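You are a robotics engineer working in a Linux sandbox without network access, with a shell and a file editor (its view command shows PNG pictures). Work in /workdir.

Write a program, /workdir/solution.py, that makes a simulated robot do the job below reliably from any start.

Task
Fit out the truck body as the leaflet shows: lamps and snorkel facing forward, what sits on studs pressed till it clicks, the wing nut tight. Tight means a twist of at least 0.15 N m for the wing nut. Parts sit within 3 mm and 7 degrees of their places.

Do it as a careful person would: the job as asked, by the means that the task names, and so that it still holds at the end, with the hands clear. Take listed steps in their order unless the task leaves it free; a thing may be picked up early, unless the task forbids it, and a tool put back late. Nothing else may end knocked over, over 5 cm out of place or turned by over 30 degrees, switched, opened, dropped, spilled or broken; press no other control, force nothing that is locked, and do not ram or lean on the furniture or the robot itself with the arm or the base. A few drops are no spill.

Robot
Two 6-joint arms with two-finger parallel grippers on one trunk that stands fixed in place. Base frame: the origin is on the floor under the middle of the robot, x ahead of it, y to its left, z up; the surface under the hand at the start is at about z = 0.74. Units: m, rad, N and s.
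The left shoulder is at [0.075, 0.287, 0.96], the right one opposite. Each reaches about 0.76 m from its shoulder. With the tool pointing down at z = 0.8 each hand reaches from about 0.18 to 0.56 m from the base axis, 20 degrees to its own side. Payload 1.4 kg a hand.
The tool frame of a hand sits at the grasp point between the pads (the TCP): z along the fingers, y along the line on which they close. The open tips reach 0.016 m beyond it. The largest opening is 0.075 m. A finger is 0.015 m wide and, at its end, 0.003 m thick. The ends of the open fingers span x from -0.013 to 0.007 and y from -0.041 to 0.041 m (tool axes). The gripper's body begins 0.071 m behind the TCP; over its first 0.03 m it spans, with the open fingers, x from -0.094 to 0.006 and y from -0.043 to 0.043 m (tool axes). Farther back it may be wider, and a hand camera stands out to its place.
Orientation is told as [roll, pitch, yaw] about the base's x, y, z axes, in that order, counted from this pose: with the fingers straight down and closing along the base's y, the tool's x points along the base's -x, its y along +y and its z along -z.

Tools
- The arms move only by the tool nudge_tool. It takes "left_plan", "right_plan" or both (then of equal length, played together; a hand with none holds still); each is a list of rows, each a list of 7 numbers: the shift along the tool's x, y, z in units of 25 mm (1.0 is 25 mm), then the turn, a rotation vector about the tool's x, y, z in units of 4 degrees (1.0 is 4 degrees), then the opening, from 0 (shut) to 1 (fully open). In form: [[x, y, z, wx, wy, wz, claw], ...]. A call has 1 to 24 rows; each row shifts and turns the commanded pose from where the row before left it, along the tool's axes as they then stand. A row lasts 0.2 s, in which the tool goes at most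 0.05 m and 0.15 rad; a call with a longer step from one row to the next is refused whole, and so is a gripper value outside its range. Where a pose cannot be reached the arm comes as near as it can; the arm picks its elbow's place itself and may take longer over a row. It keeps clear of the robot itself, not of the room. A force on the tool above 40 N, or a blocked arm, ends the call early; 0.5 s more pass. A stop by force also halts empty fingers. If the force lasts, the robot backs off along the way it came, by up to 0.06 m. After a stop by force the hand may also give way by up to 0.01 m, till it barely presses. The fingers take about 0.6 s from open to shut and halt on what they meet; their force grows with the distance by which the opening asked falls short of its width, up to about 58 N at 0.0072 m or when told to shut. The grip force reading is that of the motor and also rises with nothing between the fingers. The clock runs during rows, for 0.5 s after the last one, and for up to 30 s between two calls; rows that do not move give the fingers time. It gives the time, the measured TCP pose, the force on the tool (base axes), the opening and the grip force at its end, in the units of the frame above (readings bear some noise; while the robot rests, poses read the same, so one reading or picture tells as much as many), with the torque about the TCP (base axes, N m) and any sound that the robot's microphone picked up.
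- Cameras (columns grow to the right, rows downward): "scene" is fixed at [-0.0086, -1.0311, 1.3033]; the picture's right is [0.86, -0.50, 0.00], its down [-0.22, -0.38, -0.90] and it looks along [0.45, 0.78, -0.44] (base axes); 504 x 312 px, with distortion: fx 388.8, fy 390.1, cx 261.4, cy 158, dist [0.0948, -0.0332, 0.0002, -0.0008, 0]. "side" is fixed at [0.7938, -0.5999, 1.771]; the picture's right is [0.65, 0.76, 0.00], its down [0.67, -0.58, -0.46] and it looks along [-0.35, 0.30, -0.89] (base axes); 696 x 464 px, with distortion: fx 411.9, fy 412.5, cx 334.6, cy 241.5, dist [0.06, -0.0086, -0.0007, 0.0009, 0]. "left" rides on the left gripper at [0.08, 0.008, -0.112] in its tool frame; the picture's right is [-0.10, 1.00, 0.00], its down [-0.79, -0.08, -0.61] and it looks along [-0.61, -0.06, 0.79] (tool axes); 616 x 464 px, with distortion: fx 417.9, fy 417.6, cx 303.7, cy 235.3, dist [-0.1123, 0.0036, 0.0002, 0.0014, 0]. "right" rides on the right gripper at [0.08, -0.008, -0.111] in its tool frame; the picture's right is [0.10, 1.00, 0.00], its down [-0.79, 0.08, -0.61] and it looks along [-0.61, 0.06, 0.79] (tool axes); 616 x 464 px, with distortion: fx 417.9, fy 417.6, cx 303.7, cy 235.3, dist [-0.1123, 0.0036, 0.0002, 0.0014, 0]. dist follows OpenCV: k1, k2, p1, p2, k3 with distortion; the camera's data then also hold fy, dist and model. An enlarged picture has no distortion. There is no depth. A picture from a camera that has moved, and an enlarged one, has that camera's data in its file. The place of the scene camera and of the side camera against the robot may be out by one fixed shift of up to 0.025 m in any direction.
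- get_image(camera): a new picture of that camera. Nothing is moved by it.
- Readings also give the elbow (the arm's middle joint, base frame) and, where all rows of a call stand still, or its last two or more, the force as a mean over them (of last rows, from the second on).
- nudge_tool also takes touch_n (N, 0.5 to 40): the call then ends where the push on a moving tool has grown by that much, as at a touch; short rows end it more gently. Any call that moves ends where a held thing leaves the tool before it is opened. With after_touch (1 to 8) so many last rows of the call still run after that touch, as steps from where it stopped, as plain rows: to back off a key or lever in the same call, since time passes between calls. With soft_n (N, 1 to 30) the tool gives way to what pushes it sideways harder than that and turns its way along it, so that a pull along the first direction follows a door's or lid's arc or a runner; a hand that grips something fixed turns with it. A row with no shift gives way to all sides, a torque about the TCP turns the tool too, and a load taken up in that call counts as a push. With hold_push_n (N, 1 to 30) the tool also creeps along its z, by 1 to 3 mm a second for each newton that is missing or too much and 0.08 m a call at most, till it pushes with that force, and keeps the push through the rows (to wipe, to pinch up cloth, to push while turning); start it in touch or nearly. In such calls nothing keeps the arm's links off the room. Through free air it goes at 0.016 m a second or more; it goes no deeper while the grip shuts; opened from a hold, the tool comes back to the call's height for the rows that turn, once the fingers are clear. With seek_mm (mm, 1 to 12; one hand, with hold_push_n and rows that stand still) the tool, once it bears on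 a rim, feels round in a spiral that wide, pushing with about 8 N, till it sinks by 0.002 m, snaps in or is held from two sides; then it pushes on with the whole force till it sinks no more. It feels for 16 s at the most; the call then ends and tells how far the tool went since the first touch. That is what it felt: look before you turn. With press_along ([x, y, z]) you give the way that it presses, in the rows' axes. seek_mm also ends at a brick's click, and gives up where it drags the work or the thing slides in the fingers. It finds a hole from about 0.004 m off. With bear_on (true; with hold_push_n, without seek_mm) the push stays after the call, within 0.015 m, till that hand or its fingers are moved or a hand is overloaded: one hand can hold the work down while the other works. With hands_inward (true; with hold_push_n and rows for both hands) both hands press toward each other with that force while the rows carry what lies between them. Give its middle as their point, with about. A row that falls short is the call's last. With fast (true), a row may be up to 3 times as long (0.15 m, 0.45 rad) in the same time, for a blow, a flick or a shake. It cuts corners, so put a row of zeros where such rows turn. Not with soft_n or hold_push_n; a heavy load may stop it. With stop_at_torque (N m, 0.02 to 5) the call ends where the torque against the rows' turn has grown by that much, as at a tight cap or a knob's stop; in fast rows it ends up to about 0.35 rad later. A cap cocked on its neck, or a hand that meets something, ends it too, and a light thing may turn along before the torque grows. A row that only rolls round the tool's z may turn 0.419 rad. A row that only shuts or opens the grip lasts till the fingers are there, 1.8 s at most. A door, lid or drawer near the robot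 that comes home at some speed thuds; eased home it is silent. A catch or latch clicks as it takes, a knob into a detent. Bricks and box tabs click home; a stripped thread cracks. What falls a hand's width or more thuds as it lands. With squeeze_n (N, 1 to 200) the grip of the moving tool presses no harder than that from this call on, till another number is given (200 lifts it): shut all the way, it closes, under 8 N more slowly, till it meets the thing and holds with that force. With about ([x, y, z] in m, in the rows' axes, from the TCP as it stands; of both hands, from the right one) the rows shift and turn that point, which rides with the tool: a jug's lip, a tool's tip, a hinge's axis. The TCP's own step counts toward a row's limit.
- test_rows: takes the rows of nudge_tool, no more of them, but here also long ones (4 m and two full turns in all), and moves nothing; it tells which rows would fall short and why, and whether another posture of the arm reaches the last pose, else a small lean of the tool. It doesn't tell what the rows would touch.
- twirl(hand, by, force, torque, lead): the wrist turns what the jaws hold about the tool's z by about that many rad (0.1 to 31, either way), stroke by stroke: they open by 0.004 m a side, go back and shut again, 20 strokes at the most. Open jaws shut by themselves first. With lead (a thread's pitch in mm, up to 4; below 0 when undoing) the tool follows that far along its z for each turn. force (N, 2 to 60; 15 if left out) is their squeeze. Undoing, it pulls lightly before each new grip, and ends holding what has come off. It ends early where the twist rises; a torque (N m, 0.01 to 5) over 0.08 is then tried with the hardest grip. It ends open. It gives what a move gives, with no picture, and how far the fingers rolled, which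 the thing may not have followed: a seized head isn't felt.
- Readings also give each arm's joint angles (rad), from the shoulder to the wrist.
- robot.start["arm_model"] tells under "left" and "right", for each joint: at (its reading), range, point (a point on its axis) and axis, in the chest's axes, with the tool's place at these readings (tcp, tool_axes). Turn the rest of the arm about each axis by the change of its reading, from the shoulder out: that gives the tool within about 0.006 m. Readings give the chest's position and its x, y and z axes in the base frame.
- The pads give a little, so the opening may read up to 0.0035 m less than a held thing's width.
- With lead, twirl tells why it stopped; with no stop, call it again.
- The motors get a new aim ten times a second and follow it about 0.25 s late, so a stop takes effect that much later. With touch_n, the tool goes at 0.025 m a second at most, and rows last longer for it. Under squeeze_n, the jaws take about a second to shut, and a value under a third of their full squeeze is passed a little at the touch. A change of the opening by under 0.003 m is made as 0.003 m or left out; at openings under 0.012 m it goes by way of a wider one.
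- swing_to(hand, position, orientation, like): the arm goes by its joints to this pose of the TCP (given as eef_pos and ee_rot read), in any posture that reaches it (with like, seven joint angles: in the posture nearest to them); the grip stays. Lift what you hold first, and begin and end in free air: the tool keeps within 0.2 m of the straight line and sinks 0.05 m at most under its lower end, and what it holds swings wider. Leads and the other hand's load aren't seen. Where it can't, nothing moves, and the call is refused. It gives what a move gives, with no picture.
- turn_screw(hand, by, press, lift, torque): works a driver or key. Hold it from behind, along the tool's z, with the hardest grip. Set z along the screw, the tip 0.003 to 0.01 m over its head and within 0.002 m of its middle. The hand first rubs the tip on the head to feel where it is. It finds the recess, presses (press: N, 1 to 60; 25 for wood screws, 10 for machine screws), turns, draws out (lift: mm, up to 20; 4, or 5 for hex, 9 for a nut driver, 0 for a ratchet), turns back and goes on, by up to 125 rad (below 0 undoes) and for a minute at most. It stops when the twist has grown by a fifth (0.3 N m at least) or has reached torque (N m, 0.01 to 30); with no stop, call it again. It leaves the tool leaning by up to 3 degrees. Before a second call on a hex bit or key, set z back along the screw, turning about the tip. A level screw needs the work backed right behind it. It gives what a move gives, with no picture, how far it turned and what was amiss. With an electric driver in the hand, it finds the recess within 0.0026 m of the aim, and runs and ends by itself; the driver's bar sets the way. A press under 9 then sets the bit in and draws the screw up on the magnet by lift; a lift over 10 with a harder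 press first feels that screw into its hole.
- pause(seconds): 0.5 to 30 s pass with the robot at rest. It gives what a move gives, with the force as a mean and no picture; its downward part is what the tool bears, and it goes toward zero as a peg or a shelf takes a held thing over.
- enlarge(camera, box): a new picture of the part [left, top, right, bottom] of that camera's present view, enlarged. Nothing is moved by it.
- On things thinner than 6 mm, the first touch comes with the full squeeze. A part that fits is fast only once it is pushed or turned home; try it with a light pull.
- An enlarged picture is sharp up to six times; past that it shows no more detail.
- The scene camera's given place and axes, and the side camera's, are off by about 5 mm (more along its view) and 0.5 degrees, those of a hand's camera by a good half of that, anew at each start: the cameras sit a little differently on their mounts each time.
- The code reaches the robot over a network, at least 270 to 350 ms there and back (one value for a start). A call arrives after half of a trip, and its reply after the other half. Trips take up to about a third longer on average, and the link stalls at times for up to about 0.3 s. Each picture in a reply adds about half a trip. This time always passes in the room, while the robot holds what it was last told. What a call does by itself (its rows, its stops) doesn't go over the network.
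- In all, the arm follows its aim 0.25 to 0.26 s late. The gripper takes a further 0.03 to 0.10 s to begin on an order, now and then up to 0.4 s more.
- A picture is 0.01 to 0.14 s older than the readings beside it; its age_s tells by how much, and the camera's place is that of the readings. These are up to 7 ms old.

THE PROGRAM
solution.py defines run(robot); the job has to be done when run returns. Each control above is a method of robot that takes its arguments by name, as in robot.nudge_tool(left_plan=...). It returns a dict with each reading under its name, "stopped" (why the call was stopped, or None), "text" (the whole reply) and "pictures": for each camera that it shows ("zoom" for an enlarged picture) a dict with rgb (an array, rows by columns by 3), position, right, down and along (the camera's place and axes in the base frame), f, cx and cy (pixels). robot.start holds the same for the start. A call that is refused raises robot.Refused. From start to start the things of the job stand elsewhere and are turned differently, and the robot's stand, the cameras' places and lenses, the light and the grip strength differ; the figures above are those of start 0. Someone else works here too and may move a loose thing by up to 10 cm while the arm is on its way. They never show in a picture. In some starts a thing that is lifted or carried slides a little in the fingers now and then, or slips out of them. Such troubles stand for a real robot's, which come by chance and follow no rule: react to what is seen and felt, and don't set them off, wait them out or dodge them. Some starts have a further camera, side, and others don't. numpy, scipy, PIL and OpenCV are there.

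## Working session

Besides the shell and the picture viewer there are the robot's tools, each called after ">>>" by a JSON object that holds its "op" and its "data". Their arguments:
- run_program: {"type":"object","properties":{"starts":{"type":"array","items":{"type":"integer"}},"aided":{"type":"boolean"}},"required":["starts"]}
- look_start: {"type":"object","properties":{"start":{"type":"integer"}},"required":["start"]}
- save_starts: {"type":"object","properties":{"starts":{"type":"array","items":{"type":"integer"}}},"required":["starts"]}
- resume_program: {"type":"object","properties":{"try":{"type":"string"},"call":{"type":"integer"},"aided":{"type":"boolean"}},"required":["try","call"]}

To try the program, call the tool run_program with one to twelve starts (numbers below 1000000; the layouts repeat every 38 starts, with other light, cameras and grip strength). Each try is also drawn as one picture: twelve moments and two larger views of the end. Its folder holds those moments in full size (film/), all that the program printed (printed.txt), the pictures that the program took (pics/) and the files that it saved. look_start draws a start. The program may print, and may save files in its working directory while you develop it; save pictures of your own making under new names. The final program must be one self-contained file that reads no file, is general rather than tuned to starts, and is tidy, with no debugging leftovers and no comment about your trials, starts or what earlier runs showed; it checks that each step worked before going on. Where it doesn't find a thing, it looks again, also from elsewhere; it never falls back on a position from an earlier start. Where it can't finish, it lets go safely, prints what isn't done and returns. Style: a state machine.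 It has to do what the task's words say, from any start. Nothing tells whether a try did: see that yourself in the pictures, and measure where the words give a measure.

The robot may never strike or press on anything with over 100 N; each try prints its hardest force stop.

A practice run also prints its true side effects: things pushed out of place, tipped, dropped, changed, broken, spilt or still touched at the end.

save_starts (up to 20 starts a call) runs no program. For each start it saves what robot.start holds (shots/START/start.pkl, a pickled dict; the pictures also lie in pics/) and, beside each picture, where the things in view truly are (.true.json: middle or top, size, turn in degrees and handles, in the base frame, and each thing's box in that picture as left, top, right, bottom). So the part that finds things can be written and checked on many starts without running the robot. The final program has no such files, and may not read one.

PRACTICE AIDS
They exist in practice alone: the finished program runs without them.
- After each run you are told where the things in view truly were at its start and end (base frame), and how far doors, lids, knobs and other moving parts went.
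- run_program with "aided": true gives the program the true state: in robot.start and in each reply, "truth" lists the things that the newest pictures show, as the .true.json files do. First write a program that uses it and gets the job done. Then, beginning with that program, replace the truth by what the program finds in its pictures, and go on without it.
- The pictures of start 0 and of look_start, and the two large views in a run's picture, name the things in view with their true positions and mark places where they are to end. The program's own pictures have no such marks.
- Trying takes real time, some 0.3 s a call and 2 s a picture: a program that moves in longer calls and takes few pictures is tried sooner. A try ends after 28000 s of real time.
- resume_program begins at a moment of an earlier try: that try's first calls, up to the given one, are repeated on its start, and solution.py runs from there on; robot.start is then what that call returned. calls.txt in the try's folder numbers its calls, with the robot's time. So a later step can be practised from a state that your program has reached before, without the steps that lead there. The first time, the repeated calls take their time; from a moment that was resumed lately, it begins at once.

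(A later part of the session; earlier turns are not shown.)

```bash
cd /workdir; for f in $(grep -l "PLAN rescue" runs/*/log.txt); do echo "== $f"; grep -A400 "PLAN rescue" $f | grep -E "PLAN rescue|TAKE|shut|TROUBLE|landed .* \[|PUT" | awk '/PLAN rescue/{n=0} n++<6' | cut -c1-150; done 2>/dev/null | head -120
```

```text
== runs/046_start0/log.txt
1711.5 PLAN rescue nut 0.08 0.22
1711.5 TAKE nut left [-1.40 2.36 10.09] [-0.11 -0.39 -0.91] lean 0.00 q [-0.32 0.31 2.49 0.34 1.59 1.76]
1732.6   shut 10.40 of 22.00 58.00 [-0.48 0.11 0.55 0.18 0.44 0.60]
1734.9 PUT nut [0.30 0.39 0.75] lean 17.95
1753.3   landed -0.03 [-0.00 -3.90 0.20 0.34 -0.02 -1.24]
1758.4 TROUBLE put_down the nut is not where it was
1764.8 PLAN rescue nut 0.08 0.18
1764.8 TAKE nut left [-1.53 2.06 10.21] [0.10 0.38 0.92] lean 0.00 q [0.09 0.30 2.50 0.33 1.58 1.65]
1806.5   shut 12.90 of 22.00 57.70 [-0.06 -0.67 -0.11 0.18 -0.20 0.27]
1808.8 PUT nut [0.32 0.40 0.75] lean 12.75
1818.3   landed 0.98 [-0.78 -1.23 -3.72 0.03 0.70 -0.26]
1823.7 PLAN rescue nut 0.08 0.18
1823.7 TAKE nut left [-2.48 1.47 9.99] [0.11 -0.38 -0.92] lean 8.00 q [0.60 0.45 2.30 0.40 1.71 -1.51]
1856.4   shut 12.60 of 22.00 58.00 [-0.17 -0.58 -0.22 -0.16 -0.58 -0.11]
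1858.6 PUT nut [0.34 0.37 0.75] lean 7.93
1875.1   landed 3.03 [-3.02 1.04 0.37 0.11 -0.31 0.23]
1880.5 PLAN rescue nut 0.07 0.18
1880.5 TAKE nut left [-2.32 -0.79 9.20] [-0.10 -0.31 0.95] lean 8.00 q [0.46 0.38 2.41 0.34 1.71 -1.65]
1904.7   shut 10.40 of 20.00 57.90 [1.55 -1.90 -1.54 0.20 0.09 -0.03]
1906.9 PUT nut [0.36 0.40 0.75] lean 8.07
1917.8   landed 0.74 [-0.81 2.18 1.92 -0.20 -0.64 0.65]
1923.5 PLAN rescue nut 0.08 0.17
1923.5 TAKE nut left [-2.18 0.56 8.81] [-0.07 0.29 0.95] lean 8.00 q [0.37 0.48 2.17 0.37 1.48 -0.68]
1949.2   shut 12.60 of 19.00 58.10 [0.22 -0.64 -0.26 0.04 -0.20 -0.13]
1951.4 PUT nut [0.28 0.30 0.75] lean 9.13
1962.2   landed 0.96 [-0.96 5.18 -1.00 -0.29 0.44 1.02]
1967.3 PLAN rescue nut 0.10 0.20
1967.3 TAKE nut left [-2.00 0.03 12.50] [0.16 0.90 0.41] lean 0.00 q [0.20 0.32 2.47 0.35 1.58 -0.86]
1988.4   shut 0.00 of 30.00 44.70 [-3.05 -1.17 -5.30 0.35 -0.40 -0.35]
1988.4 TROUBLE fetch the fingers missed the nut
== runs/046_start13/log.txt
 971.8 PLAN rescue case 1.94 2.05
 971.8 TAKE case right [-0.10 -0.49 22.94] [0.38 -0.90 -0.21] lean 14.39 q [0.28 0.28 2.50 0.52 1.70 0.49]
1030.8 TROUBLE fetch the case is not where it was
1043.2 TAKE snorkel right (0, 0, 22) [1 0 0] lean 10.87 q [-0.37 0.57 2.07 0.62 1.65 -0.39]
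1097.3   shut 10.40 of 11.40 58.20 [-0.20 0.70 0.40 0.59 0.17 -0.40]
1099.5 PUT snorkel [0.22 -0.61 0.75] lean 9.69
== runs/046_start7/log.txt
 499.9 PLAN rescue bull bar 1.51 2.10
 499.9 TAKE bull bar left [-0.91 1.90 73.34] [0.94 -0.34 0.01] lean 48.00 q [-0.07 1.17 0.79 0.36 1.73 0.09]
 526.2 TROUBLE fetch the bull bar is not where it was
 711.8 TAKE bull bar right (0, 0, 40.5) [0 0 1] lean 6.97 q [-0.81 0.62 1.97 0.60 1.43 -0.34]
 770.0   shut 4.80 of 5.00 54.30 [-0.55 -0.19 0.96 -0.54 1.15 0.09]
 772.2 PUT bull bar [0.33 -0.45 0.75] lean 5.44
== runs/054_start3/log.txt
3216.8 PLAN rescue nut 0.67 9.05
3216.8 TAKE nut left [-3.42 -0.01 14.22] [-0.03 1.00 0.04] lean 40.00 q [-0.36 1.17 0.99 0.24 1.70 0.12]
3251.0   shut 30.80 of 31.00 58.80 [1.66 0.48 1.12 0.37 -0.61 -0.13]
3253.4 PUT nut [0.29 0.34 0.75] lean 40.92
3272.5   landed -0.94 [0.93 7.10 1.79 -0.14 -0.02 1.19]
3277.9 TAKE nut left [4.76 -1.55 13] [0.31 0.95 0] lean 1.50 q [0.43 0.31 2.49 0.27 1.59 -1.06]
== runs/055_start48/log.txt
2119.9 PLAN rescue snorkel 2.40 13.65
2119.9 TAKE snorkel right [1.10 2.21 4.28] [0.61 0.15 0.78] lean 50.23 q [-0.10 1.36 0.69 0.24 1.85 0.41]
2155.3   shut 9.90 of 19.00 50.90 [0.92 -2.74 3.42 0.17 1.23 -0.74]
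2157.7 PUT snorkel [0.43 0.20 0.75] lean 48.71
2176.8   landed -1.87 [-0.84 -1.53 -4.93 0.80 0.04 0.15]
2182.3 TAKE snorkel left (0, 0, 22) [1 0 0] lean 47.98 q [0.07 0.71 1.90 0.52 2.45 1.59]
== runs/055_start53/log.txt
3052.4 PLAN rescue nut 1.89 13.88
3052.4 TAKE nut left [-3.37 -5.37 13.27] [0.30 -0.95 -0.00] lean 14.39 q [0.21 0.26 2.52 0.53 1.65 1.77]
3078.5 TROUBLE fetch the nut is not where it was
3100.8 TAKE truck right (-105, 92.4, 80) [0 1 0] lean 37.44 q [0.87 0.72 1.50 0.40 1.08 -0.63]
3123.9   shut 4.80 of 5.00 51.00 [0.00 0.68 0.45 -0.21 -0.15 -0.07]
3163.8 PLAN rescue nut 0.64 13.71
3163.8 TAKE nut left [-3.37 -4.94 8.35] [-0.18 0.58 0.80] lean 24.00 q [0.52 0.59 2.21 0.69 1.66 -0.25]
3186.7   shut 0.00 of 14.00 35.40 [2.63 1.22 -1.90 0.07 0.60 -0.49]
3186.7 TROUBLE fetch the fingers missed the nut
3195.6 PLAN rescue nut 2.60 17.34
3195.6 TAKE nut left [-3.58 -4.94 8.36] [-0.15 0.58 0.80] lean 24.00 q [0.53 0.58 2.21 0.69 1.66 -0.25]
3217.3   shut 0.00 of 14.00 39.30 [1.69 1.42 -2.68 0.53 0.56 -0.07]
3217.3 TROUBLE fetch the fingers missed the nut
3222.4 PLAN rescue nut 3.74 16.60
3222.4 TAKE nut left [-0.95 -3.60 7.31] [-0.06 0.33 0.94] lean 32.00 q [0.53 0.72 2.10 0.80 1.69 -0.22]
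3243.6   shut 12.00 of 14.00 50.90 [-0.21 0.24 -0.54 0.29 -0.30 -0.30]
3245.9 PUT nut [0.30 0.44 0.75] lean 31.66
3257.7   landed -1.14 [0.09 3.44 0.79 -0.13 -0.07 1.30]
3263.0 TAKE nut left (-3, 0, 13) [-0.16 0.99 0] lean 23.35 q [0.96 0.49 2.34 0.32 1.95 -1.37]
== runs/055_start55/log.txt
 538.3 PLAN rescue lamp 0.31 3.66
 538.3 TAKE lamp right [3.91 3.18 15.10] [0.00 -0.54 0.84] lean 16.00 q [0.51 0.41 2.41 0.27 1.85 -1.84]
 569.8   shut 28.20 of 29.00 57.30 [0.23 0.19 0.05 0.01 -0.39 1.24]
 572.0 PUT lamp [0.39 -0.48 0.75] lean 15.56
 600.6   landed -0.48 [-0.22 0.45 -1.74 0.03 -0.60 -0.48]
 612.4 TAKE truck left (-125, -92.4, 80) [0 1 0] lean 22.44 q [-0.81 0.81 1.28 0.76 1.88 0.70]
3501.8 PLAN rescue water can 0.71 2.53
3501.8 TAKE water can left [-0.00 -0.41 32.96] [-0.00 0.98 0.21] lean 12.00 q [-0.84 0.35 2.28 0.37 1.47 0.73]
3530.6   shut 34.10 of 35.00 56.40 [0.04 -0.30 0.47 -0.30 0.12 0.12]
3532.8 PUT water can [0.56 0.30 0.74] lean 12.20
3557.6   landed -1.08 [-0.86 -2.42 -0.86 -0.55 0.43 0.02]
3564.0 TAKE water can left (0, 0, 31) [0 1 0] lean 7.57 q [-0.03 1.17 0.79 1.09 1.70 0.80]
4150.4 PLAN rescue nut 1.22 15.22
4150.4 TAKE nut right [-2.71 3.64 7.91] [-0.22 0.74 0.64] lean 40.00 q [0.89 0.59 2.12 -0.00 1.03 -0.78]
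4181.1   shut 0.00 of 26.00 43.50 [-4.03 -1.17 -1.95 0.32 -0.58 -0.19]
4181.1 TROUBLE fetch the fingers missed the nut
== runs/055_start56/log.txt
1251.5 PLAN rescue board 0.26 4.05
1251.5 TAKE board left [25.00 -0.01 7.00] [-0.11 0.99 0.00] lean 0.00 q [0.26 0.85 1.53 0.78 1.58 -1.36]
1281.8   shut 27.10 of 29.00 54.10 [-0.40 -0.29 0.02 0.61 1.01 0.68]
1284.0 PUT board [0.59 0.24 0.74] lean 1.12
1307.3   landed -2.35 [-0.57 1.04 -2.11 -0.26 -0.20 0.04]
1312.6 TAKE water can left (0, 0, 33) [1 0 0] lean 7.64 q [-0.16 0.77 1.56 0.76 1.48 -1.05]
1409.4 PLAN rescue cooler 2.35 5.34
1409.4 TAKE cooler left [-2.03 -0.07 27.92] [0.83 0.20 0.51] lean 59.93 q [-0.24 1.36 0.79 -0.03 1.76 0.69]
1437.8   shut 34.70 of 43.00 54.00 [-8.91 7.34 -0.93 -1.00 -1.70 1.21]
1440.1 PUT cooler [0.62 0.38 0.74] lean 61.96
1459.3   landed -1.81 [-3.64 1.99 -1.26 0.94 0.51 -0.14]
1471.3 TAKE truck left (-125, -92.4, 80) [0 1 0] lean 29.98 q [-0.87 0.48 1.91 0.34 1.93 0.59]
1650.4 PLAN rescue board 1.18 inf
1650.4 TROUBLE choose no free place for the board was found
1650.4 PLAN rescue board 1.18 2.78
1650.4 TAKE board left [0.28 0.01 6.98] [0.01 1.00 -0.00] lean 8.00 q [-0.21 1.28 0.70 1.14 1.46 1.84]
1693.8   shut 27.10 of 27.00 54.10 [-0.13 -0.45 0.27 0.01 0.29 1.82]
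1696.0 PUT board [0.53 0.34 0.74] lean 8.27
1718.5   landed -1.90 [0.30 5.15 -1.57 0.85 -0.15 0.15]
1723.8 TAKE board left (0, 0, 5) [0 1 0] lean 0.12 q [0.18 1.07 1.09 0.99 1.58 -1.42]
2933.7 PLAN rescue fuel can 0.89 2.14
2933.7 TAKE fuel can left [-0.25 0.43 32.94] [0.06 0.98 -0.21] lean 14.39 q [-0.14 1.07 0.97 1.06 1.83 0.31]
2971.8   shut 34.00 of 35.00 53.50 [0.37 -0.39 0.15 0.04 -0.71 0.28]
```

>>> {"op": "run_program", "data": {"starts": [40,49,51,57,64,74,47,50,54,65,63,72], "aided": true}}

```text
start 40: the program ran to its end; ended at 3940 s after 1596 calls; force stops 0; side effects: none; picture: runs/056_start40/film.png
truly, at the start (base frame, m): truck body middle [0.411, -0.044, 0.818], turned -89.0 degrees; fuel can middle [0.55, 0.079, 0.763], turned -67.0 degrees; water can middle [0.576, 0.246, 0.763], turned 121.0 degrees; model extinguisher middle [0.23, 0.434, 0.763], turned -117.0 degrees; spare tyre middle [0.509, 0.364, 0.757], turned 22.0 degrees; roof rack middle [0.55, -0.423, 0.756], turned -121.0 degrees; spot lamp middle [0.39, -0.375, 0.747], turned -137.0 degrees; spot lamp middle [0.253, -0.127, 0.747], turned 36.0 degrees; spot lamp middle [0.367, -0.329, 0.747], turned 18.0 degrees; spot lamp middle [0.602, -0.217, 0.747], turned 121.0 degrees; recovery board middle [0.21, 0.04, 0.756], turned -72.0 degrees; recovery board middle [0.258, 0.056, 0.756], turned -72.0 degrees; cargo case middle [0.245, -0.198, 0.754], turned -2.0 degrees; snorkel middle [0.25, -0.491, 0.748], turned 116.0 degrees; winch middle [0.295, -0.367, 0.751], turned 128.0 degrees; bull bar middle [0.408, -0.527, 0.778], turned 9.0 degrees
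truly, at the end (base frame, m): truck body middle [0.436, -0.04, 0.818], turned -87.0 degrees; fuel can middle [0.376, 0.166, 0.827], turned -88.0 degrees; water can middle [0.377, 0.144, 0.827], turned 92.0 degrees; model extinguisher middle [0.377, 0.115, 0.827], turned -150.0 degrees; spare tyre middle [0.467, 0.118, 0.821], turned -158.0 degrees; roof rack middle [0.436, -0.032, 0.906], turned -87.0 degrees; spot lamp middle [0.496, -0.089, 0.916], turned -88.0 degrees; spot lamp middle [0.42, -0.092, 0.916], turned -88.0 degrees; spot lamp middle [0.458, -0.091, 0.916], turned -88.0 degrees; spot lamp middle [0.382, -0.094, 0.916], turned -86.0 degrees; recovery board middle [0.388, -0.024, 0.905], turned -87.0 degrees; recovery board middle [0.482, -0.02, 0.905], turned -87.0 degrees; cargo case middle [0.435, -0.022, 0.915], turned -87.0 degrees; snorkel middle [0.361, -0.14, 0.864], turned -88.0 degrees; winch middle [0.446, -0.267, 0.79], turned -87.0 degrees; bull bar middle [0.446, -0.267, 0.814], turned 93.0 degrees
Everything is fitted.
t 3939.6 cpu 405 pics 494 fitted 17 failures 2

start 49: the simulator could not run this start; take another

start 51: the program ran to its end; ended at 3194 s after 1262 calls; force stops 0; side effects: none; picture: runs/056_start51/film.png
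truly, at the start (base frame, m): truck body middle [0.439, -0.143, 0.818], turned -90.0 degrees; fuel can middle [0.309, 0.079, 0.763], turned -110.0 degrees; water can middle [0.453, 0.171, 0.763], turned -98.0 degrees; model extinguisher middle [0.295, -0.233, 0.763], turned -63.0 degrees; spare tyre middle [0.416, 0.275, 0.757], turned -160.0 degrees; roof rack middle [0.637, -0.456, 0.756], turned 14.0 degrees; spot lamp middle [0.27, -0.162, 0.747], turned -56.0 degrees; spot lamp middle [0.39, -0.419, 0.747], turned -143.0 degrees; spot lamp middle [0.334, -0.441, 0.747], turned -23.0 degrees; spot lamp middle [0.26, -0.442, 0.747], turned -118.0 degrees; recovery board middle [0.226, -0.038, 0.756], turned -86.0 degrees; recovery board middle [0.276, -0.035, 0.756], turned -86.0 degrees; cargo case middle [0.224, -0.238, 0.754], turned 142.0 degrees; snorkel middle [0.24, -0.387, 0.748], turned -96.0 degrees; winch middle [0.208, -0.482, 0.751], turned -166.0 degrees; bull bar middle [0.477, -0.569, 0.748], turned 1.0 degrees
truly, at the end (base frame, m): truck body middle [0.453, -0.14, 0.818], turned -90.0 degrees; fuel can middle [0.401, 0.068, 0.827], turned -90.0 degrees; water can middle [0.402, 0.046, 0.827], turned 90.0 degrees; model extinguisher middle [0.401, 0.017, 0.827], turned 117.0 degrees; spare tyre middle [0.491, 0.016, 0.821], turned 166.0 degrees; roof rack middle [0.453, -0.133, 0.906], turned -90.0 degrees; spot lamp middle [0.395, -0.192, 0.916], turned -90.0 degrees; spot lamp middle [0.433, -0.192, 0.916], turned -89.0 degrees; spot lamp middle [0.509, -0.192, 0.916], turned -90.0 degrees; spot lamp middle [0.471, -0.192, 0.916], turned -90.0 degrees; recovery board middle [0.196, -0.327, 0.744], turned 121.0 degrees; recovery board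 middle [0.5, -0.122, 0.905], turned 90.0 degrees; cargo case middle [0.453, -0.122, 0.915], turned -90.0 degrees; snorkel middle [0.372, -0.237, 0.864], turned -90.0 degrees; winch middle [0.451, -0.367, 0.79], turned 89.0 degrees; bull bar middle [0.451, -0.367, 0.814], turned -90.0 degrees
Not fitted: board
t 3193.7 cpu 441 pics 390 fitted 16 failures 9

start 57: the program ran to its end; ended at 3663 s after 1445 calls; force stops 0; side effects: none; picture: runs/056_start57/film.png
truly, at the start (base frame, m): truck body middle [0.415, -0.045, 0.818], turned -91.0 degrees; fuel can middle [0.226, 0.231, 0.763], turned 135.0 degrees; water can middle [0.38, 0.421, 0.763], turned -165.0 degrees; model extinguisher middle [0.278, -0.101, 0.763], turned 120.0 degrees; spare tyre middle [0.538, 0.336, 0.757], turned -104.0 degrees; roof rack middle [0.47, -0.429, 0.756], turned 125.0 degrees; spot lamp middle [0.216, -0.197, 0.747], turned -153.0 degrees; spot lamp middle [0.219, -0.094, 0.747], turned -69.0 degrees; spot lamp middle [0.242, -0.297, 0.747], turned 118.0 degrees; spot lamp middle [0.264, -0.209, 0.747], turned -89.0 degrees; recovery board middle [0.209, 0.122, 0.756], turned -81.0 degrees; recovery board middle [0.258, 0.129, 0.756], turned -81.0 degrees; cargo case middle [0.241, -0.016, 0.754], turned 119.0 degrees; snorkel middle [0.254, -0.429, 0.748], turned 150.0 degrees; winch middle [0.585, -0.227, 0.751], turned 150.0 degrees; bull bar middle [0.275, -0.552, 0.748], turned -102.0 degrees
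truly, at the end (base frame, m): truck body middle [0.434, -0.04, 0.818], turned -90.0 degrees; fuel can middle [0.383, 0.169, 0.827], turned -90.0 degrees; water can middle [0.384, 0.147, 0.827], turned 90.0 degrees; model extinguisher middle [0.383, 0.118, 0.827], turned 96.0 degrees; spare tyre middle [0.473, 0.116, 0.821], turned 119.0 degrees; roof rack middle [0.434, -0.033, 0.906], turned -90.0 degrees; spot lamp middle [0.415, -0.092, 0.916], turned -90.0 degrees; spot lamp middle [0.377, -0.091, 0.916], turned -90.0 degrees; spot lamp middle [0.491, -0.092, 0.916], turned -90.0 degrees; spot lamp middle [0.453, -0.092, 0.916], turned -91.0 degrees; recovery board middle [0.387, -0.022, 0.905], turned 89.0 degrees; recovery board middle [0.481, -0.022, 0.905], turned -90.0 degrees; cargo case middle [0.434, -0.022, 0.915], turned -90.0 degrees; snorkel middle [0.354, -0.136, 0.864], turned -90.0 degrees; winch middle [0.433, -0.267, 0.79], turned -90.0 degrees; bull bar middle [0.433, -0.267, 0.814], turned -90.0 degrees
Everything is fitted.
t 3663.1 cpu 422 pics 447 fitted 17 failures 4

start 64: the simulator could not run this start; take another

start 74: the simulator could not run this start; take another

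start 47: the program ran to its end; ended at 3497 s after 1408 calls; force stops 0; side effects: none; picture: runs/056_start47/film.png
truly, at the start (base frame, m): truck body middle [0.491, -0.043, 0.818], turned -84.0 degrees; fuel can middle [0.329, 0.392, 0.763], turned -90.0 degrees; water can middle [0.251, -0.115, 0.763], turned -93.0 degrees; model extinguisher middle [0.593, 0.304, 0.763], turned -85.0 degrees; spare tyre middle [0.479, 0.29, 0.757], turned 17.0 degrees; roof rack middle [0.631, -0.453, 0.756], turned -32.0 degrees; spot lamp middle [0.248, -0.272, 0.747], turned 164.0 degrees; spot lamp middle [0.244, 0.166, 0.747], turned -110.0 degrees; spot lamp middle [0.481, -0.339, 0.747], turned 105.0 degrees; spot lamp middle [0.256, -0.22, 0.747], turned -80.0 degrees; recovery board middle [0.26, 0.071, 0.756], turned -86.0 degrees; recovery board middle [0.309, 0.074, 0.756], turned -86.0 degrees; cargo case middle [0.326, -0.182, 0.754], turned 107.0 degrees; snorkel middle [0.29, -0.413, 0.748], turned -134.0 degrees; winch middle [0.269, -0.549, 0.751], turned 115.0 degrees; bull bar middle [0.424, -0.452, 0.748], turned -17.0 degrees
truly, at the end (base frame, m): truck body middle [0.507, -0.042, 0.818], turned -84.0 degrees; fuel can middle [0.434, 0.16, 0.827], turned -84.0 degrees; water can middle [0.436, 0.138, 0.827], turned -84.0 degrees; model extinguisher middle [0.439, 0.109, 0.827], turned -169.0 degrees; spare tyre middle [0.529, 0.117, 0.821], turned -77.0 degrees; roof rack middle [0.506, -0.034, 0.906], turned -84.0 degrees; spot lamp middle [0.569, -0.087, 0.916], turned -86.0 degrees; spot lamp middle [0.456, -0.099, 0.916], turned -84.0 degrees; spot lamp middle [0.532, -0.091, 0.916], turned -83.0 degrees; spot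 lamp middle [0.494, -0.095, 0.916], turned -84.0 degrees; recovery board middle [0.552, -0.019, 0.905], turned 95.0 degrees; recovery board middle [0.459, -0.029, 0.905], turned -84.0 degrees; cargo case middle [0.505, -0.024, 0.915], turned 96.0 degrees; snorkel middle [0.437, -0.146, 0.864], turned -84.0 degrees; winch middle [0.53, -0.268, 0.79], turned -84.0 degrees; bull bar middle [0.53, -0.268, 0.814], turned -84.0 degrees
Everything is fitted.
t 3496.4 cpu 400 pics 432 fitted 17 failures 3.5

start 50: the simulator could not run this start; take another

start 54: the program ran to its end; ended at 4269 s after 1653 calls; force stops 0; side effects: none; picture: runs/056_start54/film.png
truly, at the start (base frame, m): truck body middle [0.565, -0.102, 0.818], turned -103.0 degrees; fuel can middle [0.309, 0.162, 0.763], turned 159.0 degrees; water can middle [0.386, -0.083, 0.763], turned -168.0 degrees; model extinguisher middle [0.372, 0.035, 0.763], turned 23.0 degrees; spare tyre middle [0.6, 0.289, 0.757], turned 165.0 degrees; roof rack middle [0.531, -0.587, 0.756], turned -72.0 degrees; spot lamp middle [0.267, -0.431, 0.747], turned -67.0 degrees; spot lamp middle [0.253, -0.123, 0.747], turned 43.0 degrees; spot lamp middle [0.452, -0.417, 0.747], turned -92.0 degrees; spot lamp middle [0.385, -0.452, 0.747], turned 124.0 degrees; recovery board middle [0.261, -0.018, 0.756], turned -106.0 degrees; recovery board middle [0.309, -0.031, 0.756], turned -106.0 degrees; cargo case middle [0.3, -0.217, 0.754], turned -107.0 degrees; snorkel middle [0.517, -0.429, 0.748], turned -165.0 degrees; winch middle [0.264, -0.303, 0.751], turned 150.0 degrees; bull bar middle [0.311, -0.625, 0.748], turned 18.0 degrees
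truly, at the end (base frame, m): truck body middle [0.552, -0.104, 0.818], turned -103.0 degrees; fuel can middle [0.549, 0.11, 0.827], turned 77.0 degrees; water can middle [0.545, 0.089, 0.827], turned -103.0 degrees; model extinguisher middle [0.538, 0.061, 0.827], turned -75.0 degrees; spare tyre middle [0.625, 0.039, 0.821], turned 9.0 degrees; roof rack middle [0.554, -0.096, 0.906], turned -103.0 degrees; spot lamp middle [0.522, -0.149, 0.916], turned -104.0 degrees; spot lamp middle [0.485, -0.141, 0.916], turned -104.0 degrees; spot lamp middle [0.558, -0.158, 0.916], turned -104.0 degrees; spot lamp middle [0.595, -0.167, 0.916], turned -103.0 degrees; recovery board middle [0.602, -0.097, 0.905], turned 76.0 degrees; recovery board middle [0.511, -0.075, 0.905], turned 76.0 degrees; cargo case middle [0.556, -0.086, 0.915], turned 76.0 degrees; snorkel middle [0.452, -0.179, 0.864], turned -102.0 degrees; winch middle [0.5, -0.324, 0.79], turned -103.0 degrees; bull bar middle [0.5, -0.324, 0.814], turned 77.0 degrees
Everything is fitted.
t 4268.6 cpu 441 pics 512 fitted 17 failures 2.5

start 65: the program ran to its end; ended at 3036 s after 1071 calls; force stops 0; side effects: none; picture: runs/056_start65/film.png
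truly, at the start (base frame, m): truck body middle [0.542, -0.2, 0.818], turned 86.0 degrees; fuel can middle [0.445, 0.147, 0.763], turned 73.0 degrees; water can middle [0.626, 0.193, 0.763], turned 38.0 degrees; model extinguisher middle [0.58, 0.117, 0.763], turned 111.0 degrees; spare tyre middle [0.449, 0.242, 0.757], turned 37.0 degrees; roof rack middle [0.608, -0.584, 0.756], turned 166.0 degrees; spot lamp middle [0.389, 0.075, 0.747], turned 64.0 degrees; spot lamp middle [0.391, -0.388, 0.747], turned -96.0 degrees; spot lamp middle [0.401, -0.205, 0.747], turned 108.0 degrees; spot lamp middle [0.31, -0.453, 0.747], turned -31.0 degrees; recovery board middle [0.341, -0.1, 0.756], turned -74.0 degrees; recovery board middle [0.389, -0.086, 0.756], turned -74.0 degrees; cargo case middle [0.323, 0.014, 0.754], turned -179.0 degrees; snorkel middle [0.362, -0.62, 0.748], turned -129.0 degrees; winch middle [0.338, -0.373, 0.751], turned -160.0 degrees; bull bar middle [0.465, -0.615, 0.748], turned -3.0 degrees
truly, at the end (base frame, m): truck body middle [0.388, -0.238, 0.818], turned 87.0 degrees; fuel can middle [0.445, 0.147, 0.763], turned 73.0 degrees; water can middle [0.626, 0.193, 0.763], turned 38.0 degrees; model extinguisher middle [0.58, 0.117, 0.763], turned 111.0 degrees; spare tyre middle [0.449, 0.242, 0.757], turned 37.0 degrees; roof rack middle [0.387, -0.246, 0.906], turned 87.0 degrees; spot lamp middle [0.409, -0.188, 0.916], turned 86.0 degrees; spot lamp middle [0.371, -0.186, 0.916], turned 87.0 degrees; spot lamp middle [0.447, -0.19, 0.916], turned 88.0 degrees; spot lamp middle [0.333, -0.184, 0.916], turned 87.0 degrees; recovery board middle [0.34, -0.254, 0.905], turned 87.0 degrees; recovery board middle [0.373, -0.597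, 0.752], turned 47.0 degrees; cargo case middle [0.387, -0.256, 0.915], turned 86.0 degrees; snorkel middle [0.341, -0.637, 0.748], turned -94.0 degrees; winch middle [0.379, -0.717, 0.751], turned -101.0 degrees; bull bar middle [0.465, -0.615, 0.748], turned -3.0 degrees
t 3025.8 cpu 694 pics 466 fitted 7 failures 12.0

start 63: the program ran to its end; ended at 3789 s after 1540 calls; force stops 0; side effects: none; picture: runs/056_start63/film.png
truly, at the start (base frame, m): truck body middle [0.62, -0.127, 0.818], turned -88.0 degrees; fuel can middle [0.395, 0.369, 0.763], turned 76.0 degrees; water can middle [0.511, 0.178, 0.763], turned -146.0 degrees; model extinguisher middle [0.553, 0.299, 0.763], turned 18.0 degrees; spare tyre middle [0.736, 0.194, 0.757], turned -6.0 degrees; roof rack middle [0.677, -0.505, 0.756], turned -26.0 degrees; spot lamp middle [0.349, 0.108, 0.747], turned -166.0 degrees; spot lamp middle [0.48, -0.216, 0.747], turned 122.0 degrees; spot lamp middle [0.464, -0.592, 0.747], turned 115.0 degrees; spot lamp middle [0.489, -0.514, 0.747], turned 21.0 degrees; recovery board middle [0.375, -0.056, 0.756], turned -123.0 degrees; recovery board middle [0.417, -0.083, 0.756], turned -123.0 degrees; cargo case middle [0.404, -0.221, 0.754], turned -147.0 degrees; snorkel middle [0.311, -0.249, 0.748], turned -132.0 degrees; winch middle [0.426, -0.462, 0.751], turned -135.0 degrees; bull bar middle [0.416, -0.375, 0.778], turned -83.0 degrees
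truly, at the end (base frame, m): truck body middle [0.614, -0.123, 0.818], turned -88.0 degrees; fuel can middle [0.553, 0.082, 0.827], turned 92.0 degrees; water can middle [0.554, 0.06, 0.827], turned -88.0 degrees; model extinguisher middle [0.555, 0.031, 0.827], turned -63.0 degrees; spare tyre middle [0.645, 0.034, 0.821], turned -24.0 degrees; roof rack middle [0.614, -0.116, 0.906], turned -87.0 degrees; spot lamp middle [0.673, -0.172, 0.916], turned -88.0 degrees; spot lamp middle [0.635, -0.174, 0.916], turned -87.0 degrees; spot lamp middle [0.559, -0.178, 0.916], turned -88.0 degrees; spot lamp middle [0.597, -0.176, 0.916], turned -87.0 degrees; recovery board middle [0.566, -0.108, 0.905], turned 92.0 degrees; recovery board middle [0.66, -0.103, 0.905], turned 92.0 degrees; cargo case middle [0.613, -0.105, 0.915], turned -87.0 degrees; snorkel middle [0.538, -0.224, 0.864], turned -89.0 degrees; winch middle [0.624, -0.35, 0.79], turned -88.0 degrees; bull bar middle [0.624, -0.35, 0.814], turned -87.0 degrees
Everything is fitted.
t 3789.0 cpu 414 pics 484 fitted 17 failures 2.5

start 72: the simulator could not run this start; take another
```

```bash
cd /workdir; awk 'NR%4==1' tmp/mem.log | head -30; ls runs | grep 056; for r in runs/056_*; do echo "== $r"; grep -E "TROUBLE" $r/log.txt | cut -c1-130; tail -1 $r/log.txt | cut -c1-150; done
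```

```text
12:53:11 405 3579 0.77
12:57:25 3899 85 22.97
13:19:17 3178 805 40.42
13:23:19 2469 1515 9.57
13:27:19 2500 1483 2.55
13:31:19 2589 1394 2.29
13:35:19 2639 1345 2.32
13:39:19 2631 1352 3.27
13:43:19 2579 1405 1.43
13:47:20 2528 1455 2.33
13:51:20 2561 1423 1.43
13:55:20 2516 1467 3.55
13:59:20 2557 1426 2.55
14:03:20 1956 2028 1.03
14:07:20 1673 2310 0.68
14:11:20 700 3284 0.08
14:15:20 630 3353 0.63
056_start40
056_start47
056_start49
056_start50
056_start51
056_start54
056_start57
056_start63
056_start64
056_start65
056_start72
056_start74
== runs/056_start40
3786.0 TROUBLE tow the left arm does not get where it should
3815.9 TROUBLE tow the left arm does not get where it should
3927.3 == keep 1593 17  wall 4576 cpu 406 span [-0.20 -0.68 0.41 0.60]
== runs/056_start47
2038.3 TROUBLE fetch the water can is not where it was
2396.5 TROUBLE fetch the left arm does not get where it should
3366.3 TROUBLE tow the left arm does not get where it should
3395.3 TROUBLE tow the left arm does not get where it should
3487.4 == keep 1405 17  wall 4334 cpu 401 span [-0.15 -0.74 0.46 0.53]
== runs/056_start49
   0.0    case 14
== runs/056_start50
   0.0    case 13
== runs/056_start51
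1144.4 TROUBLE put_down the right arm was stopped
1222.3 TROUBLE choose no hold on the board was found
1222.3 TROUBLE choose no hold on the board was found
1222.3 TROUBLE choose no hold on the board was found
1222.3 TROUBLE choose no hold on the board was found
1222.3 TROUBLE choose no hold on the board was found
1222.3 TROUBLE choose no hold on the board was found
1222.3 TROUBLE choose no hold on the board was found
3112.0 TROUBLE tow the left arm does not get where it should
3182.1 == keep 1260 16  wall 4099 cpu 441 span [-0.25 -0.85 0.38 0.41]
== runs/056_start54
 611.6 TROUBLE fetch the lamp is not where it was
2816.3 TROUBLE check the water can does not sit in its place
3289.5 TROUBLE fit the left arm does not get where it should
4256.7 == keep 1651 17  wall 4756 cpu 442 span [-0.20 -0.84 0.41 0.43]
== runs/056_start57
1494.9 TROUBLE choose no hold on the board was found
1899.9 TROUBLE fetch the fingers missed the snorkel
2454.7 TROUBLE fetch the left arm does not get where it should
3563.3 TROUBLE tow the left arm does not get where it should
3655.0 == keep 1443 17  wall 4421 cpu 423 span [-0.25 -0.74 0.37 0.56]
== runs/056_start63
 828.1 TROUBLE fetch the right arm does not get where it should
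1076.0 TROUBLE fetch the rack is not where it was
3697.3 TROUBLE tow the left arm was stopped
3763.3 == keep 1534 17  wall 4443 cpu 415 span [-0.20 -0.80 0.42 0.51]
== runs/056_start64
   0.0    case 15
== runs/056_start65
 349.7 TROUBLE put_down something is in the way of the board
1984.6 TROUBLE fetch the board is not where it was
2087.4 TROUBLE fetch the board is not where it was
2174.7 TROUBLE choose no free place for the board was found
2174.7 TROUBLE choose no free place for the board was found
2174.7 TROUBLE choose no free place for the board was found
2174.7 TROUBLE choose no free place for the board was found
2174.7 TROUBLE choose no free place for the board was found
2174.7 TROUBLE choose no free place for the board was found
2174.7 TROUBLE choose no free place for the board was found
2300.7 TROUBLE fetch the snorkel is not where it was
2468.3 TROUBLE choose no snorkel was found
2642.1 TROUBLE fetch the snorkel is not where it was
2823.6 TROUBLE choose no snorkel was found
3025.8 == keep 1071 7  wall 4046 cpu 695 span [-0.10 -0.89 0.50 0.41]
== runs/056_start72
   0.0    case 12
== runs/056_start74
   0.0    case 16
```

```bash
cd /workdir; cat dev/g.sh; grep -E "PLAN|BERTH|TROUBLE|PUT|TAKE|FIT|shut|landed|heard|stopped|in hand|LEFT|identify" runs/056_start51/log.txt | awk '$1>780 && $1<1230' | cut -c1-210; ls runs/056_start51 | grep -E "^v" | awk -F_ '$2>1050 && $2<1230' | tr '\n' ' '
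```

```text
#!/bin/bash
# g.sh run [pattern]: the main events of a run
grep -nE "${2:-TROUBLE|PLAN|TAKE|FIT|ENTERED|LEFT|POKE|PUT|!!|keep|press|Error}" /workdir/runs/$1*/log.txt | sed 's/^.*log.txt://; s/; the commanded.*//' | cut -c1-${3:-175}
 781.1   shut 18.50 of 20.00 58.40 [-0.29 0.79 0.39 -0.25 -0.91 -0.49]
 783.5   in hand [0.68 0.27 -0.45 1.41 -0.44 0.88] [0.40 0.36 1.20 1.18 1.10 1.24]
 783.5 FIT lamp right lean 45.39 q [-0.16 0.42 1.84 0.94 0.80 1.26]
 813.4   landed [0.98 0.24 1.37 -0.65 0.15 0.83] F [-0.40 0.40 1.80]
 815.7   !! nudge_tool None ['heard: snap']
 824.7 LEFT lamp True True [-0.47 -0.32 0.16 -0.59 -0.76 1.23] TRUE [12.2, -1.3, -0.3] c [0.42, -0.195, 0.916] yaw -88.0 tilt 0 z [0.901, 0.93]
 824.7 PLAN lamp direct 6.03 best 5.77 further 4.46 take 0.73 final 0.06 211
 824.7 TAKE lamp left (2.5, 0, 18.6) [0 0.97 -0.26] lean 7.58 q [-1.16 1.19 0.83 0.98 1.62 0.28]
 871.2   shut 18.20 of 20.00 57.30 [-0.07 -0.01 -0.82 -0.25 -0.00 0.12]
 873.7   in hand [0.69 0.24 0.79 1.17 -2.06 7.53] [0.90 0.50 0.69 1.22 1.26 1.59]
 873.7 PUT lamp [0.32 0.20 0.75] lean 5.47
 897.4   landed -0.48 [-0.52 5.40 3.58 -0.35 0.47 -1.35]
 903.1 PLAN lamp direct 3.23 best 3.23 further 0.00 take 0.03 final 0.06 211
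 903.1 TAKE lamp right (2.5, 0, 18.6) [0 1 0] lean 45.07 q [1.13 0.83 1.73 -0.28 1.67 0.02]
 950.1   shut 18.50 of 20.00 57.70 [-0.71 -0.29 -0.22 0.30 -0.15 0.02]
 952.6   in hand [0.44 -0.59 0.10 -0.42 -1.42 -0.44] [0.42 0.35 1.17 1.17 1.18 1.26]
 952.6 FIT lamp right lean 46.21 q [-0.16 0.32 1.98 0.95 0.79 1.25]
 985.5   landed [0.79 0.47 5.22 -1.42 0.23 0.00] F [-4.40 0.90 5.10]
 991.4   !! nudge_tool None ['heard: snap']
1000.8 LEFT lamp True True [0.75 -0.01 0.77 -1.60 -0.58 -0.06] TRUE [11.2, 1.5, -1.0] c [0.382, -0.194, 0.916] yaw -90.0 tilt 0 z [0.901, 0.93]
1000.8 PLAN board direct 2.11 best 2.11 further 0.00 take 0.07 final 0.97 1
1000.8 TAKE board right (0, 0, 5) [0 1 0] lean 0.77 q [1.01 0.64 1.84 0.58 1.55 -0.72]
1037.7   shut 26.90 of 28.00 58.20 [0.00 -0.45 0.18 -0.32 0.07 0.75]
1040.2   in hand [0.04 0.56 -0.54 0.93 -0.12 -0.30] [0.30 0.20 0.48 0.79 0.42 0.37]
1040.2 FIT board right lean 0.85 q [0.33 0.63 1.20 1.22 1.58 1.81]
1071.9   landed [0.03 -0.12 3.83 -0.40 -0.59 0.45] F [-4.60 -2.40 1.80]
1083.2   !! nudge_tool None ['heard: snap']
1092.8 LEFT board True True [0.38 -0.31 0.10 -0.31 0.31 0.37] TRUE [10.8, 0.1, 0.1] c [0.486, -0.125, 0.905] yaw 90.0 tilt 0 z [0.901, 0.909]
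1092.8 PLAN board direct inf best inf further 0.00 take inf final 0.53 121
1092.8 PLAN rescue board 2.33 4.61
1092.8 TAKE board right [42.87 -2.18 5.22] [0.05 0.91 0.41] lean 24.00 q [1.01 0.87 1.50 0.91 1.21 -0.70]
1127.7   shut 27.40 of 26.00 58.00 [-0.54 0.15 -0.60 0.90 0.51 0.45]
1130.0   in hand [0.54 -0.14 0.60 -0.90 -0.51 -0.45] [0.42 0.42 0.48 0.22 0.20 0.18]
1130.0 PUT board [0.35 -0.68 0.74] lean 23.03
1144.4   !! nudge_tool stopped in row 1 (right hand): the held thing left the tool; the commanded pose is now the measured one ['heard: thud', 'stopped in row 1 (right hand): the held thing left the tool; the c
1144.4 TROUBLE put_down the right arm was stopped
1155.7   identify right ('board',) [0.19 -0.34 0.76] board q 0.72 l 1.92 shown 0.97 room 1.12 [0.18 -0.33 0.74]
1155.7 BERTH [0.43 -0.14] [0.42 -0.20] []
1155.7 PLAN tow [3.48 0.48]
1155.7 TAKE truck right (-105, -92.4, 80) [0 1 0] lean 7.44 q [0.89 0.77 1.40 1.00 1.64 -0.77]
1194.5   shut 4.80 of 5.00 58.40 [-0.22 0.65 -0.78 -0.39 -0.30 0.33]
1222.3 BERTH [0.42 -0.20] [0.42 -0.20] []
1222.3 PLAN board direct inf best inf further 0.00 take inf final 0.46 121
1222.3 TROUBLE choose no hold on the board was found
1222.3 BERTH [0.42 -0.20] [0.42 -0.20] []
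1222.3 PLAN board direct inf best inf further 0.00 take inf final 0.46 121
1222.3 TROUBLE choose no hold on the board was found
1222.3 BERTH [0.42 -0.20] [0.42 -0.20] []
1222.3 PLAN board direct inf best inf further 0.00 take inf final 0.46 121
1222.3 TROUBLE choose no hold on the board was found
1222.3 BERTH [0.42 -0.20] [0.42 -0.20] []
1222.3 PLAN board direct inf best inf further 0.00 take inf final 0.46 121
1222.3 TROUBLE choose no hold on the board was found
1222.3 BERTH [0.42 -0.20] [0.42 -0.20] []
1222.3 PLAN board direct inf best inf further 0.00 take inf final 0.46 121
1222.3 TROUBLE choose no hold on the board was found
1222.3 BERTH [0.42 -0.20] [0.42 -0.20] []
1222.3 PLAN board direct inf best inf further 0.00 take inf final 0.46 121
1222.3 TROUBLE choose no hold on the board was found
1222.3 BERTH [0.42 -0.20] [0.42 -0.20] []
1222.3 PLAN board direct inf best inf further 0.00 take inf final 0.46 121
1222.3 TROUBLE choose no hold on the board was found
1222.3 BERTH [0.42 -0.20] [0.42 -0.20] []
1222.3 PLAN case direct 0.14 best 0.14 further 0.00 take 0.04 final 0.10 1
1222.3 TAKE case right (0, 0, 21) [0 1 0] lean 0.15 q [-0.61 0.55 2.03 0.49 1.60 -1.05]
v148_1056_right.jpg v148_1056_right.pk v149_1056_right.jpg v149_1056_right.pk v150_1062_right.jpg v150_1062_right.pk v151_1067_right.jpg v151_1067_right.pk v152_1092_right.jpg v152_1092_right.pk v153_1113_right.jpg v153_1113_right.pk v154_1113_right.jpg v154_1113_right.pk v155_1117_right.jpg v155_1117_right.pk v156_1123_right.jpg v156_1123_right.pk v157_1149_right.jpg v157_1149_right.pk v158_1155_right.jpg v158_1155_right.pk v159_1155_right.jpg v159_1155_right.pk v160_1184_right.jpg v160_1184_right.pk v161_1196_right.jpg v161_1196_right.pk v162_1200_right.jpg v162_1200_right.pk v163_1204_right.jpg v163_1204_right.pk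 v164_1208_right.jpg v164_1208_right.pk v165_1212_right.jpg v165_1212_right.pk v166_1215_right.jpg v166_1215_right.pk 
```

```bash
cd /workdir; grep -E "PLAN|BERTH|TROUBLE|PUT|TAKE|FIT|shut|landed|heard|stopped|in hand|LEFT" runs/056_start65/log.txt | awk '$1<520 || $1>1700' | cut -c1-190
```

```text
 265.6 BERTH [0.54 -0.20] [0.38 -0.24] ['board', 'board', 'pallet', 'case', 'winch', 'lamp', 'lamp', 'lamp']
 265.6 PLAN board direct inf best 3.12 further 2.30 take 0.06 final 0.04 211
 265.6 TAKE board right (0, 0, 5) [0 1 0] lean 0.32 q [0.68 0.73 1.70 0.69 1.55 -1.19]
 312.2   shut 26.90 of 28.00 53.10 [0.48 -0.14 -0.75 0.29 0.04 -0.02]
 314.6   in hand [-0.52 -0.46 0.64 -0.07 -0.09 -0.15] [0.31 0.23 0.48 0.82 0.45 0.41]
 314.6 PUT board [0.34 -0.60 0.74] lean 0.11
 348.2   landed 9.10 [1.90 -0.52 10.12 -0.42 -1.06 0.06]
 349.7 TROUBLE put_down something is in the way of the board
 349.7 PUT board [0.34 -0.60 0.74] lean 0.27
 379.4   landed 9.47 [2.93 -1.71 10.18 0.13 -0.79 -0.01]
 386.2 BERTH [0.54 -0.20] [0.38 -0.24] ['board', 'pallet', 'case', 'winch', 'lamp', 'lamp', 'lamp']
 386.2 PLAN board direct inf best 3.29 further 2.40 take 0.04 final 0.04 211
 386.2 TAKE board right (0, 0, 5) [0 1 0] lean 0.72 q [0.49 0.52 2.08 0.51 1.56 1.77]
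 431.0   shut 26.90 of 28.00 53.10 [0.64 -0.27 -0.07 -0.01 0.44 0.29]
 433.4   in hand [-1.28 -0.10 0.11 0.09 -0.15 -0.42] [0.33 0.22 0.54 0.79 0.44 0.40]
 433.4 PUT board [0.34 -0.68 0.74] lean 0.18
 455.5   landed -0.58 [-1.13 3.26 -0.04 0.84 0.38 0.02]
 461.8 PLAN pallet direct inf best 2.20 further 1.95 take 0.06 final 0.08 61
 461.8 TAKE pallet left (16, 0, 9) [1 0 0] lean 7.61 q [-0.87 1.04 1.13 0.89 1.47 -1.12]
 493.8   shut 7.00 of 7.00 53.00 [-0.25 0.27 -0.16 0.08 0.19 0.17]
 496.4   in hand [0.19 -0.07 -0.17 0.31 -0.01 -0.11] [0.23 0.38 0.50 0.45 0.46 0.44]
 496.4 PUT pallet [0.40 0.37 0.74] lean 7.50
1717.1   shut 18.50 of 20.00 53.10 [-0.48 0.17 -0.69 0.81 -1.32 -0.09]
1719.5   in hand [0.04 0.15 0.55 -0.71 1.22 0.56] [0.94 0.31 0.53 1.00 1.34 1.09]
1719.5 PUT lamp [0.30 0.24 0.75] lean 1.41
1741.9   landed 0.24 [0.22 -5.01 2.47 0.03 0.43 1.32]
1747.9 PLAN lamp direct 6.67 best 3.35 further 1.85 take 0.02 final 0.14 211
1747.9 TAKE lamp left (2.5, 0, 18.6) [0 1 0] lean 37.53 q [0.45 0.59 2.49 0.21 2.20 -1.21]
1775.3   shut 18.50 of 20.00 53.00 [0.10 0.46 -0.09 0.05 -0.46 0.14]
1777.8   in hand [-0.26 -0.15 0.08 -0.51 1.93 -0.70] [1.13 0.33 0.25 1.06 1.28 1.15]
1777.8 PUT lamp [0.31 0.07 0.74] lean 54.43
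1805.8   landed -1.51 [2.33 6.51 -1.25 1.46 -0.75 -0.61]
1811.8 PLAN lamp direct 0.33 best 0.33 further 0.00 take 0.04 final 0.14 1
1811.8 TAKE lamp right (2.5, 0, 18.6) [0 1 0] lean 7.54 q [1.02 0.92 1.34 0.77 1.47 -0.70]
1845.7   shut 18.50 of 20.00 52.80 [-0.01 0.46 0.59 0.14 0.02 0.16]
1848.2   in hand [0.19 -0.36 -0.73 -0.87 -1.07 -0.53] [0.66 0.30 0.71 1.05 1.14 1.19]
1848.2 FIT lamp right lean 6.65 q [0.34 0.52 1.37 1.18 1.45 -1.18]
1872.2   landed [-0.81 0.59 5.44 0.12 0.25 0.76] F [-2.60 -0.90 4.50]
1876.4   !! nudge_tool None ['heard: snap']
1885.6 LEFT lamp True True [0.53 0.73 -0.16 0.32 1.15 1.36] TRUE [5.5, -1.3, 0.7] c [0.447, -0.19, 0.916] yaw 88.0 tilt 0 z [0.901, 0.93]
1885.6 PLAN board direct 1.20 best 1.20 further 0.00 take 0.46 final 0.49 1
1885.6 TAKE board right (0, 0, 5) [0 1 0] lean 0.21 q [-1.04 0.93 1.37 0.82 1.55 1.79]
1921.7   shut 26.90 of 28.00 53.00 [-0.07 -0.01 -0.39 -0.27 -0.56 -0.27]
1924.2   in hand [-0.45 0.72 0.07 0.48 0.51 0.11] [0.31 0.21 0.52 0.80 0.43 0.38]
1924.2 FIT board right lean 0.82 q [0.29 0.11 1.95 1.07 1.54 -1.24]
1952.7   landed [0.09 0.47 5.48 0.94 -0.00 -0.17] F [-0.60 -0.10 3.70]
1958.7   !! nudge_tool None ['heard: snap']
1968.1 LEFT board True True [1.68 1.35 3.07 1.01 0.20 -0.58] TRUE [6.3, -1.6, -3.1] c [0.34, -0.254, 0.905] yaw 87.0 tilt 0 z [0.901, 0.909]
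1968.1 PLAN board direct 1.45 best 1.45 further 0.00 take 0.69 final 0.51 1
1968.1 TAKE board right (0, 0, 5) [0 1 0] lean 1.80 q [-0.93 0.76 1.72 0.61 1.54 1.60]
1984.6 TROUBLE fetch the board is not where it was
2069.8 BERTH [0.38 -0.24] [0.38 -0.24] []
2069.8 PLAN board direct 1.34 best 1.34 further 0.00 take 0.57 final 0.52 1
2069.8 TAKE board right (0, 0, 5) [0 1 0] lean 0.36 q [-0.86 0.88 1.47 0.77 1.56 1.41]
2087.4 TROUBLE fetch the board is not where it was
2174.7 BERTH [0.38 -0.24] [0.38 -0.24] []
2174.7 PLAN board direct inf best inf further 0.00 take inf final 0.52 121
2174.7 PLAN rescue board 1.43 inf
2174.7 TROUBLE choose no free place for the board was found
2174.7 BERTH [0.38 -0.24] [0.38 -0.24] []
2174.7 PLAN board direct inf best inf further 0.00 take inf final 0.52 121
2174.7 PLAN rescue board 1.43 inf
2174.7 TROUBLE choose no free place for the board was found
2174.7 BERTH [0.38 -0.24] [0.38 -0.24] []
2174.7 PLAN board direct inf best inf further 0.00 take inf final 0.52 121
2174.7 PLAN rescue board 1.43 inf
2174.7 TROUBLE choose no free place for the board was found
2174.7 BERTH [0.38 -0.24] [0.38 -0.24] []
2174.7 PLAN board direct inf best inf further 0.00 take inf final 0.52 121
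2174.7 PLAN rescue board 1.43 inf
2174.7 TROUBLE choose no free place for the board was found
2174.7 BERTH [0.38 -0.24] [0.38 -0.24] []
2174.7 PLAN board direct inf best inf further 0.00 take inf final 0.52 121
2174.7 PLAN rescue board 1.43 inf
2174.7 TROUBLE choose no free place for the board was found
2174.7 BERTH [0.38 -0.24] [0.38 -0.24] []
2174.7 PLAN board direct inf best inf further 0.00 take inf final 0.52 121
2174.7 PLAN rescue board 1.43 inf
2174.7 TROUBLE choose no free place for the board was found
2174.7 BERTH [0.38 -0.24] [0.38 -0.24] []
2174.7 PLAN board direct inf best inf further 0.00 take inf final 0.52 121
2174.7 PLAN rescue board 1.43 inf
2174.7 TROUBLE choose no free place for the board was found
2174.7 BERTH [0.38 -0.24] [0.38 -0.24] []
2174.7 PLAN case direct 0.40 best 0.40 further 0.00 take 0.03 final 0.08 1
2174.7 TAKE case right (0, 0, 21) [0 1 0] lean 7.47 q [0.92 1.17 0.91 1.03 1.42 1.78]
2243.1   shut 34.20 of 36.00 53.00 [-1.81 0.61 -0.10 0.64 0.59 1.19]
2245.6   in hand [1.60 -0.05 0.08 -1.33 0.21 -1.36] [0.40 0.27 0.77 0.58 0.68 0.52]
2245.6 FIT case right lean 7.26 q [0.32 0.30 1.71 1.14 1.67 -1.18]
2272.3   landed [-0.55 -0.45 3.85 -0.78 0.08 -0.12] F [-0.30 -0.80 2.60]
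2278.2   !! nudge_tool None ['heard: snap']
2287.4 LEFT case True True [-0.20 -0.35 0.16 -0.74 0.02 -0.45] TRUE [5.0, 0.8, -0.5] c [0.387, -0.256, 0.915] yaw 86.0 tilt 0 z [0.901, 0.929]
2287.4 PLAN snorkel direct inf best inf further 0.00 take inf final 0.24 121
2287.4 PLAN rescue snorkel 1.08 6.63
2287.4 TAKE snorkel left [-0.55 1.92 42.00] [-0.96 -0.27 0.05] lean 12.00 q [-0.88 0.65 1.93 0.66 1.75 0.74]
2300.7 TROUBLE fetch the snorkel is not where it was
2468.3 BERTH [0.38 -0.24] [0.38 -0.24] []
2468.3 TROUBLE choose no snorkel was found
2615.6 BERTH [0.38 -0.24] [0.38 -0.24] []
2615.6 PLAN snorkel direct inf best 4.65 further 1.90 take 1.87 final 0.24 211
2615.6 TAKE snorkel left (0, 0, 42) [0.71 0.71 0] lean 29.36 q [-0.86 0.62 2.01 0.37 2.09 -1.75]
2642.1 TROUBLE fetch the snorkel is not where it was
2823.6 BERTH [0.38 -0.24] [0.38 -0.24] []
2823.6 TROUBLE choose no snorkel was found
```

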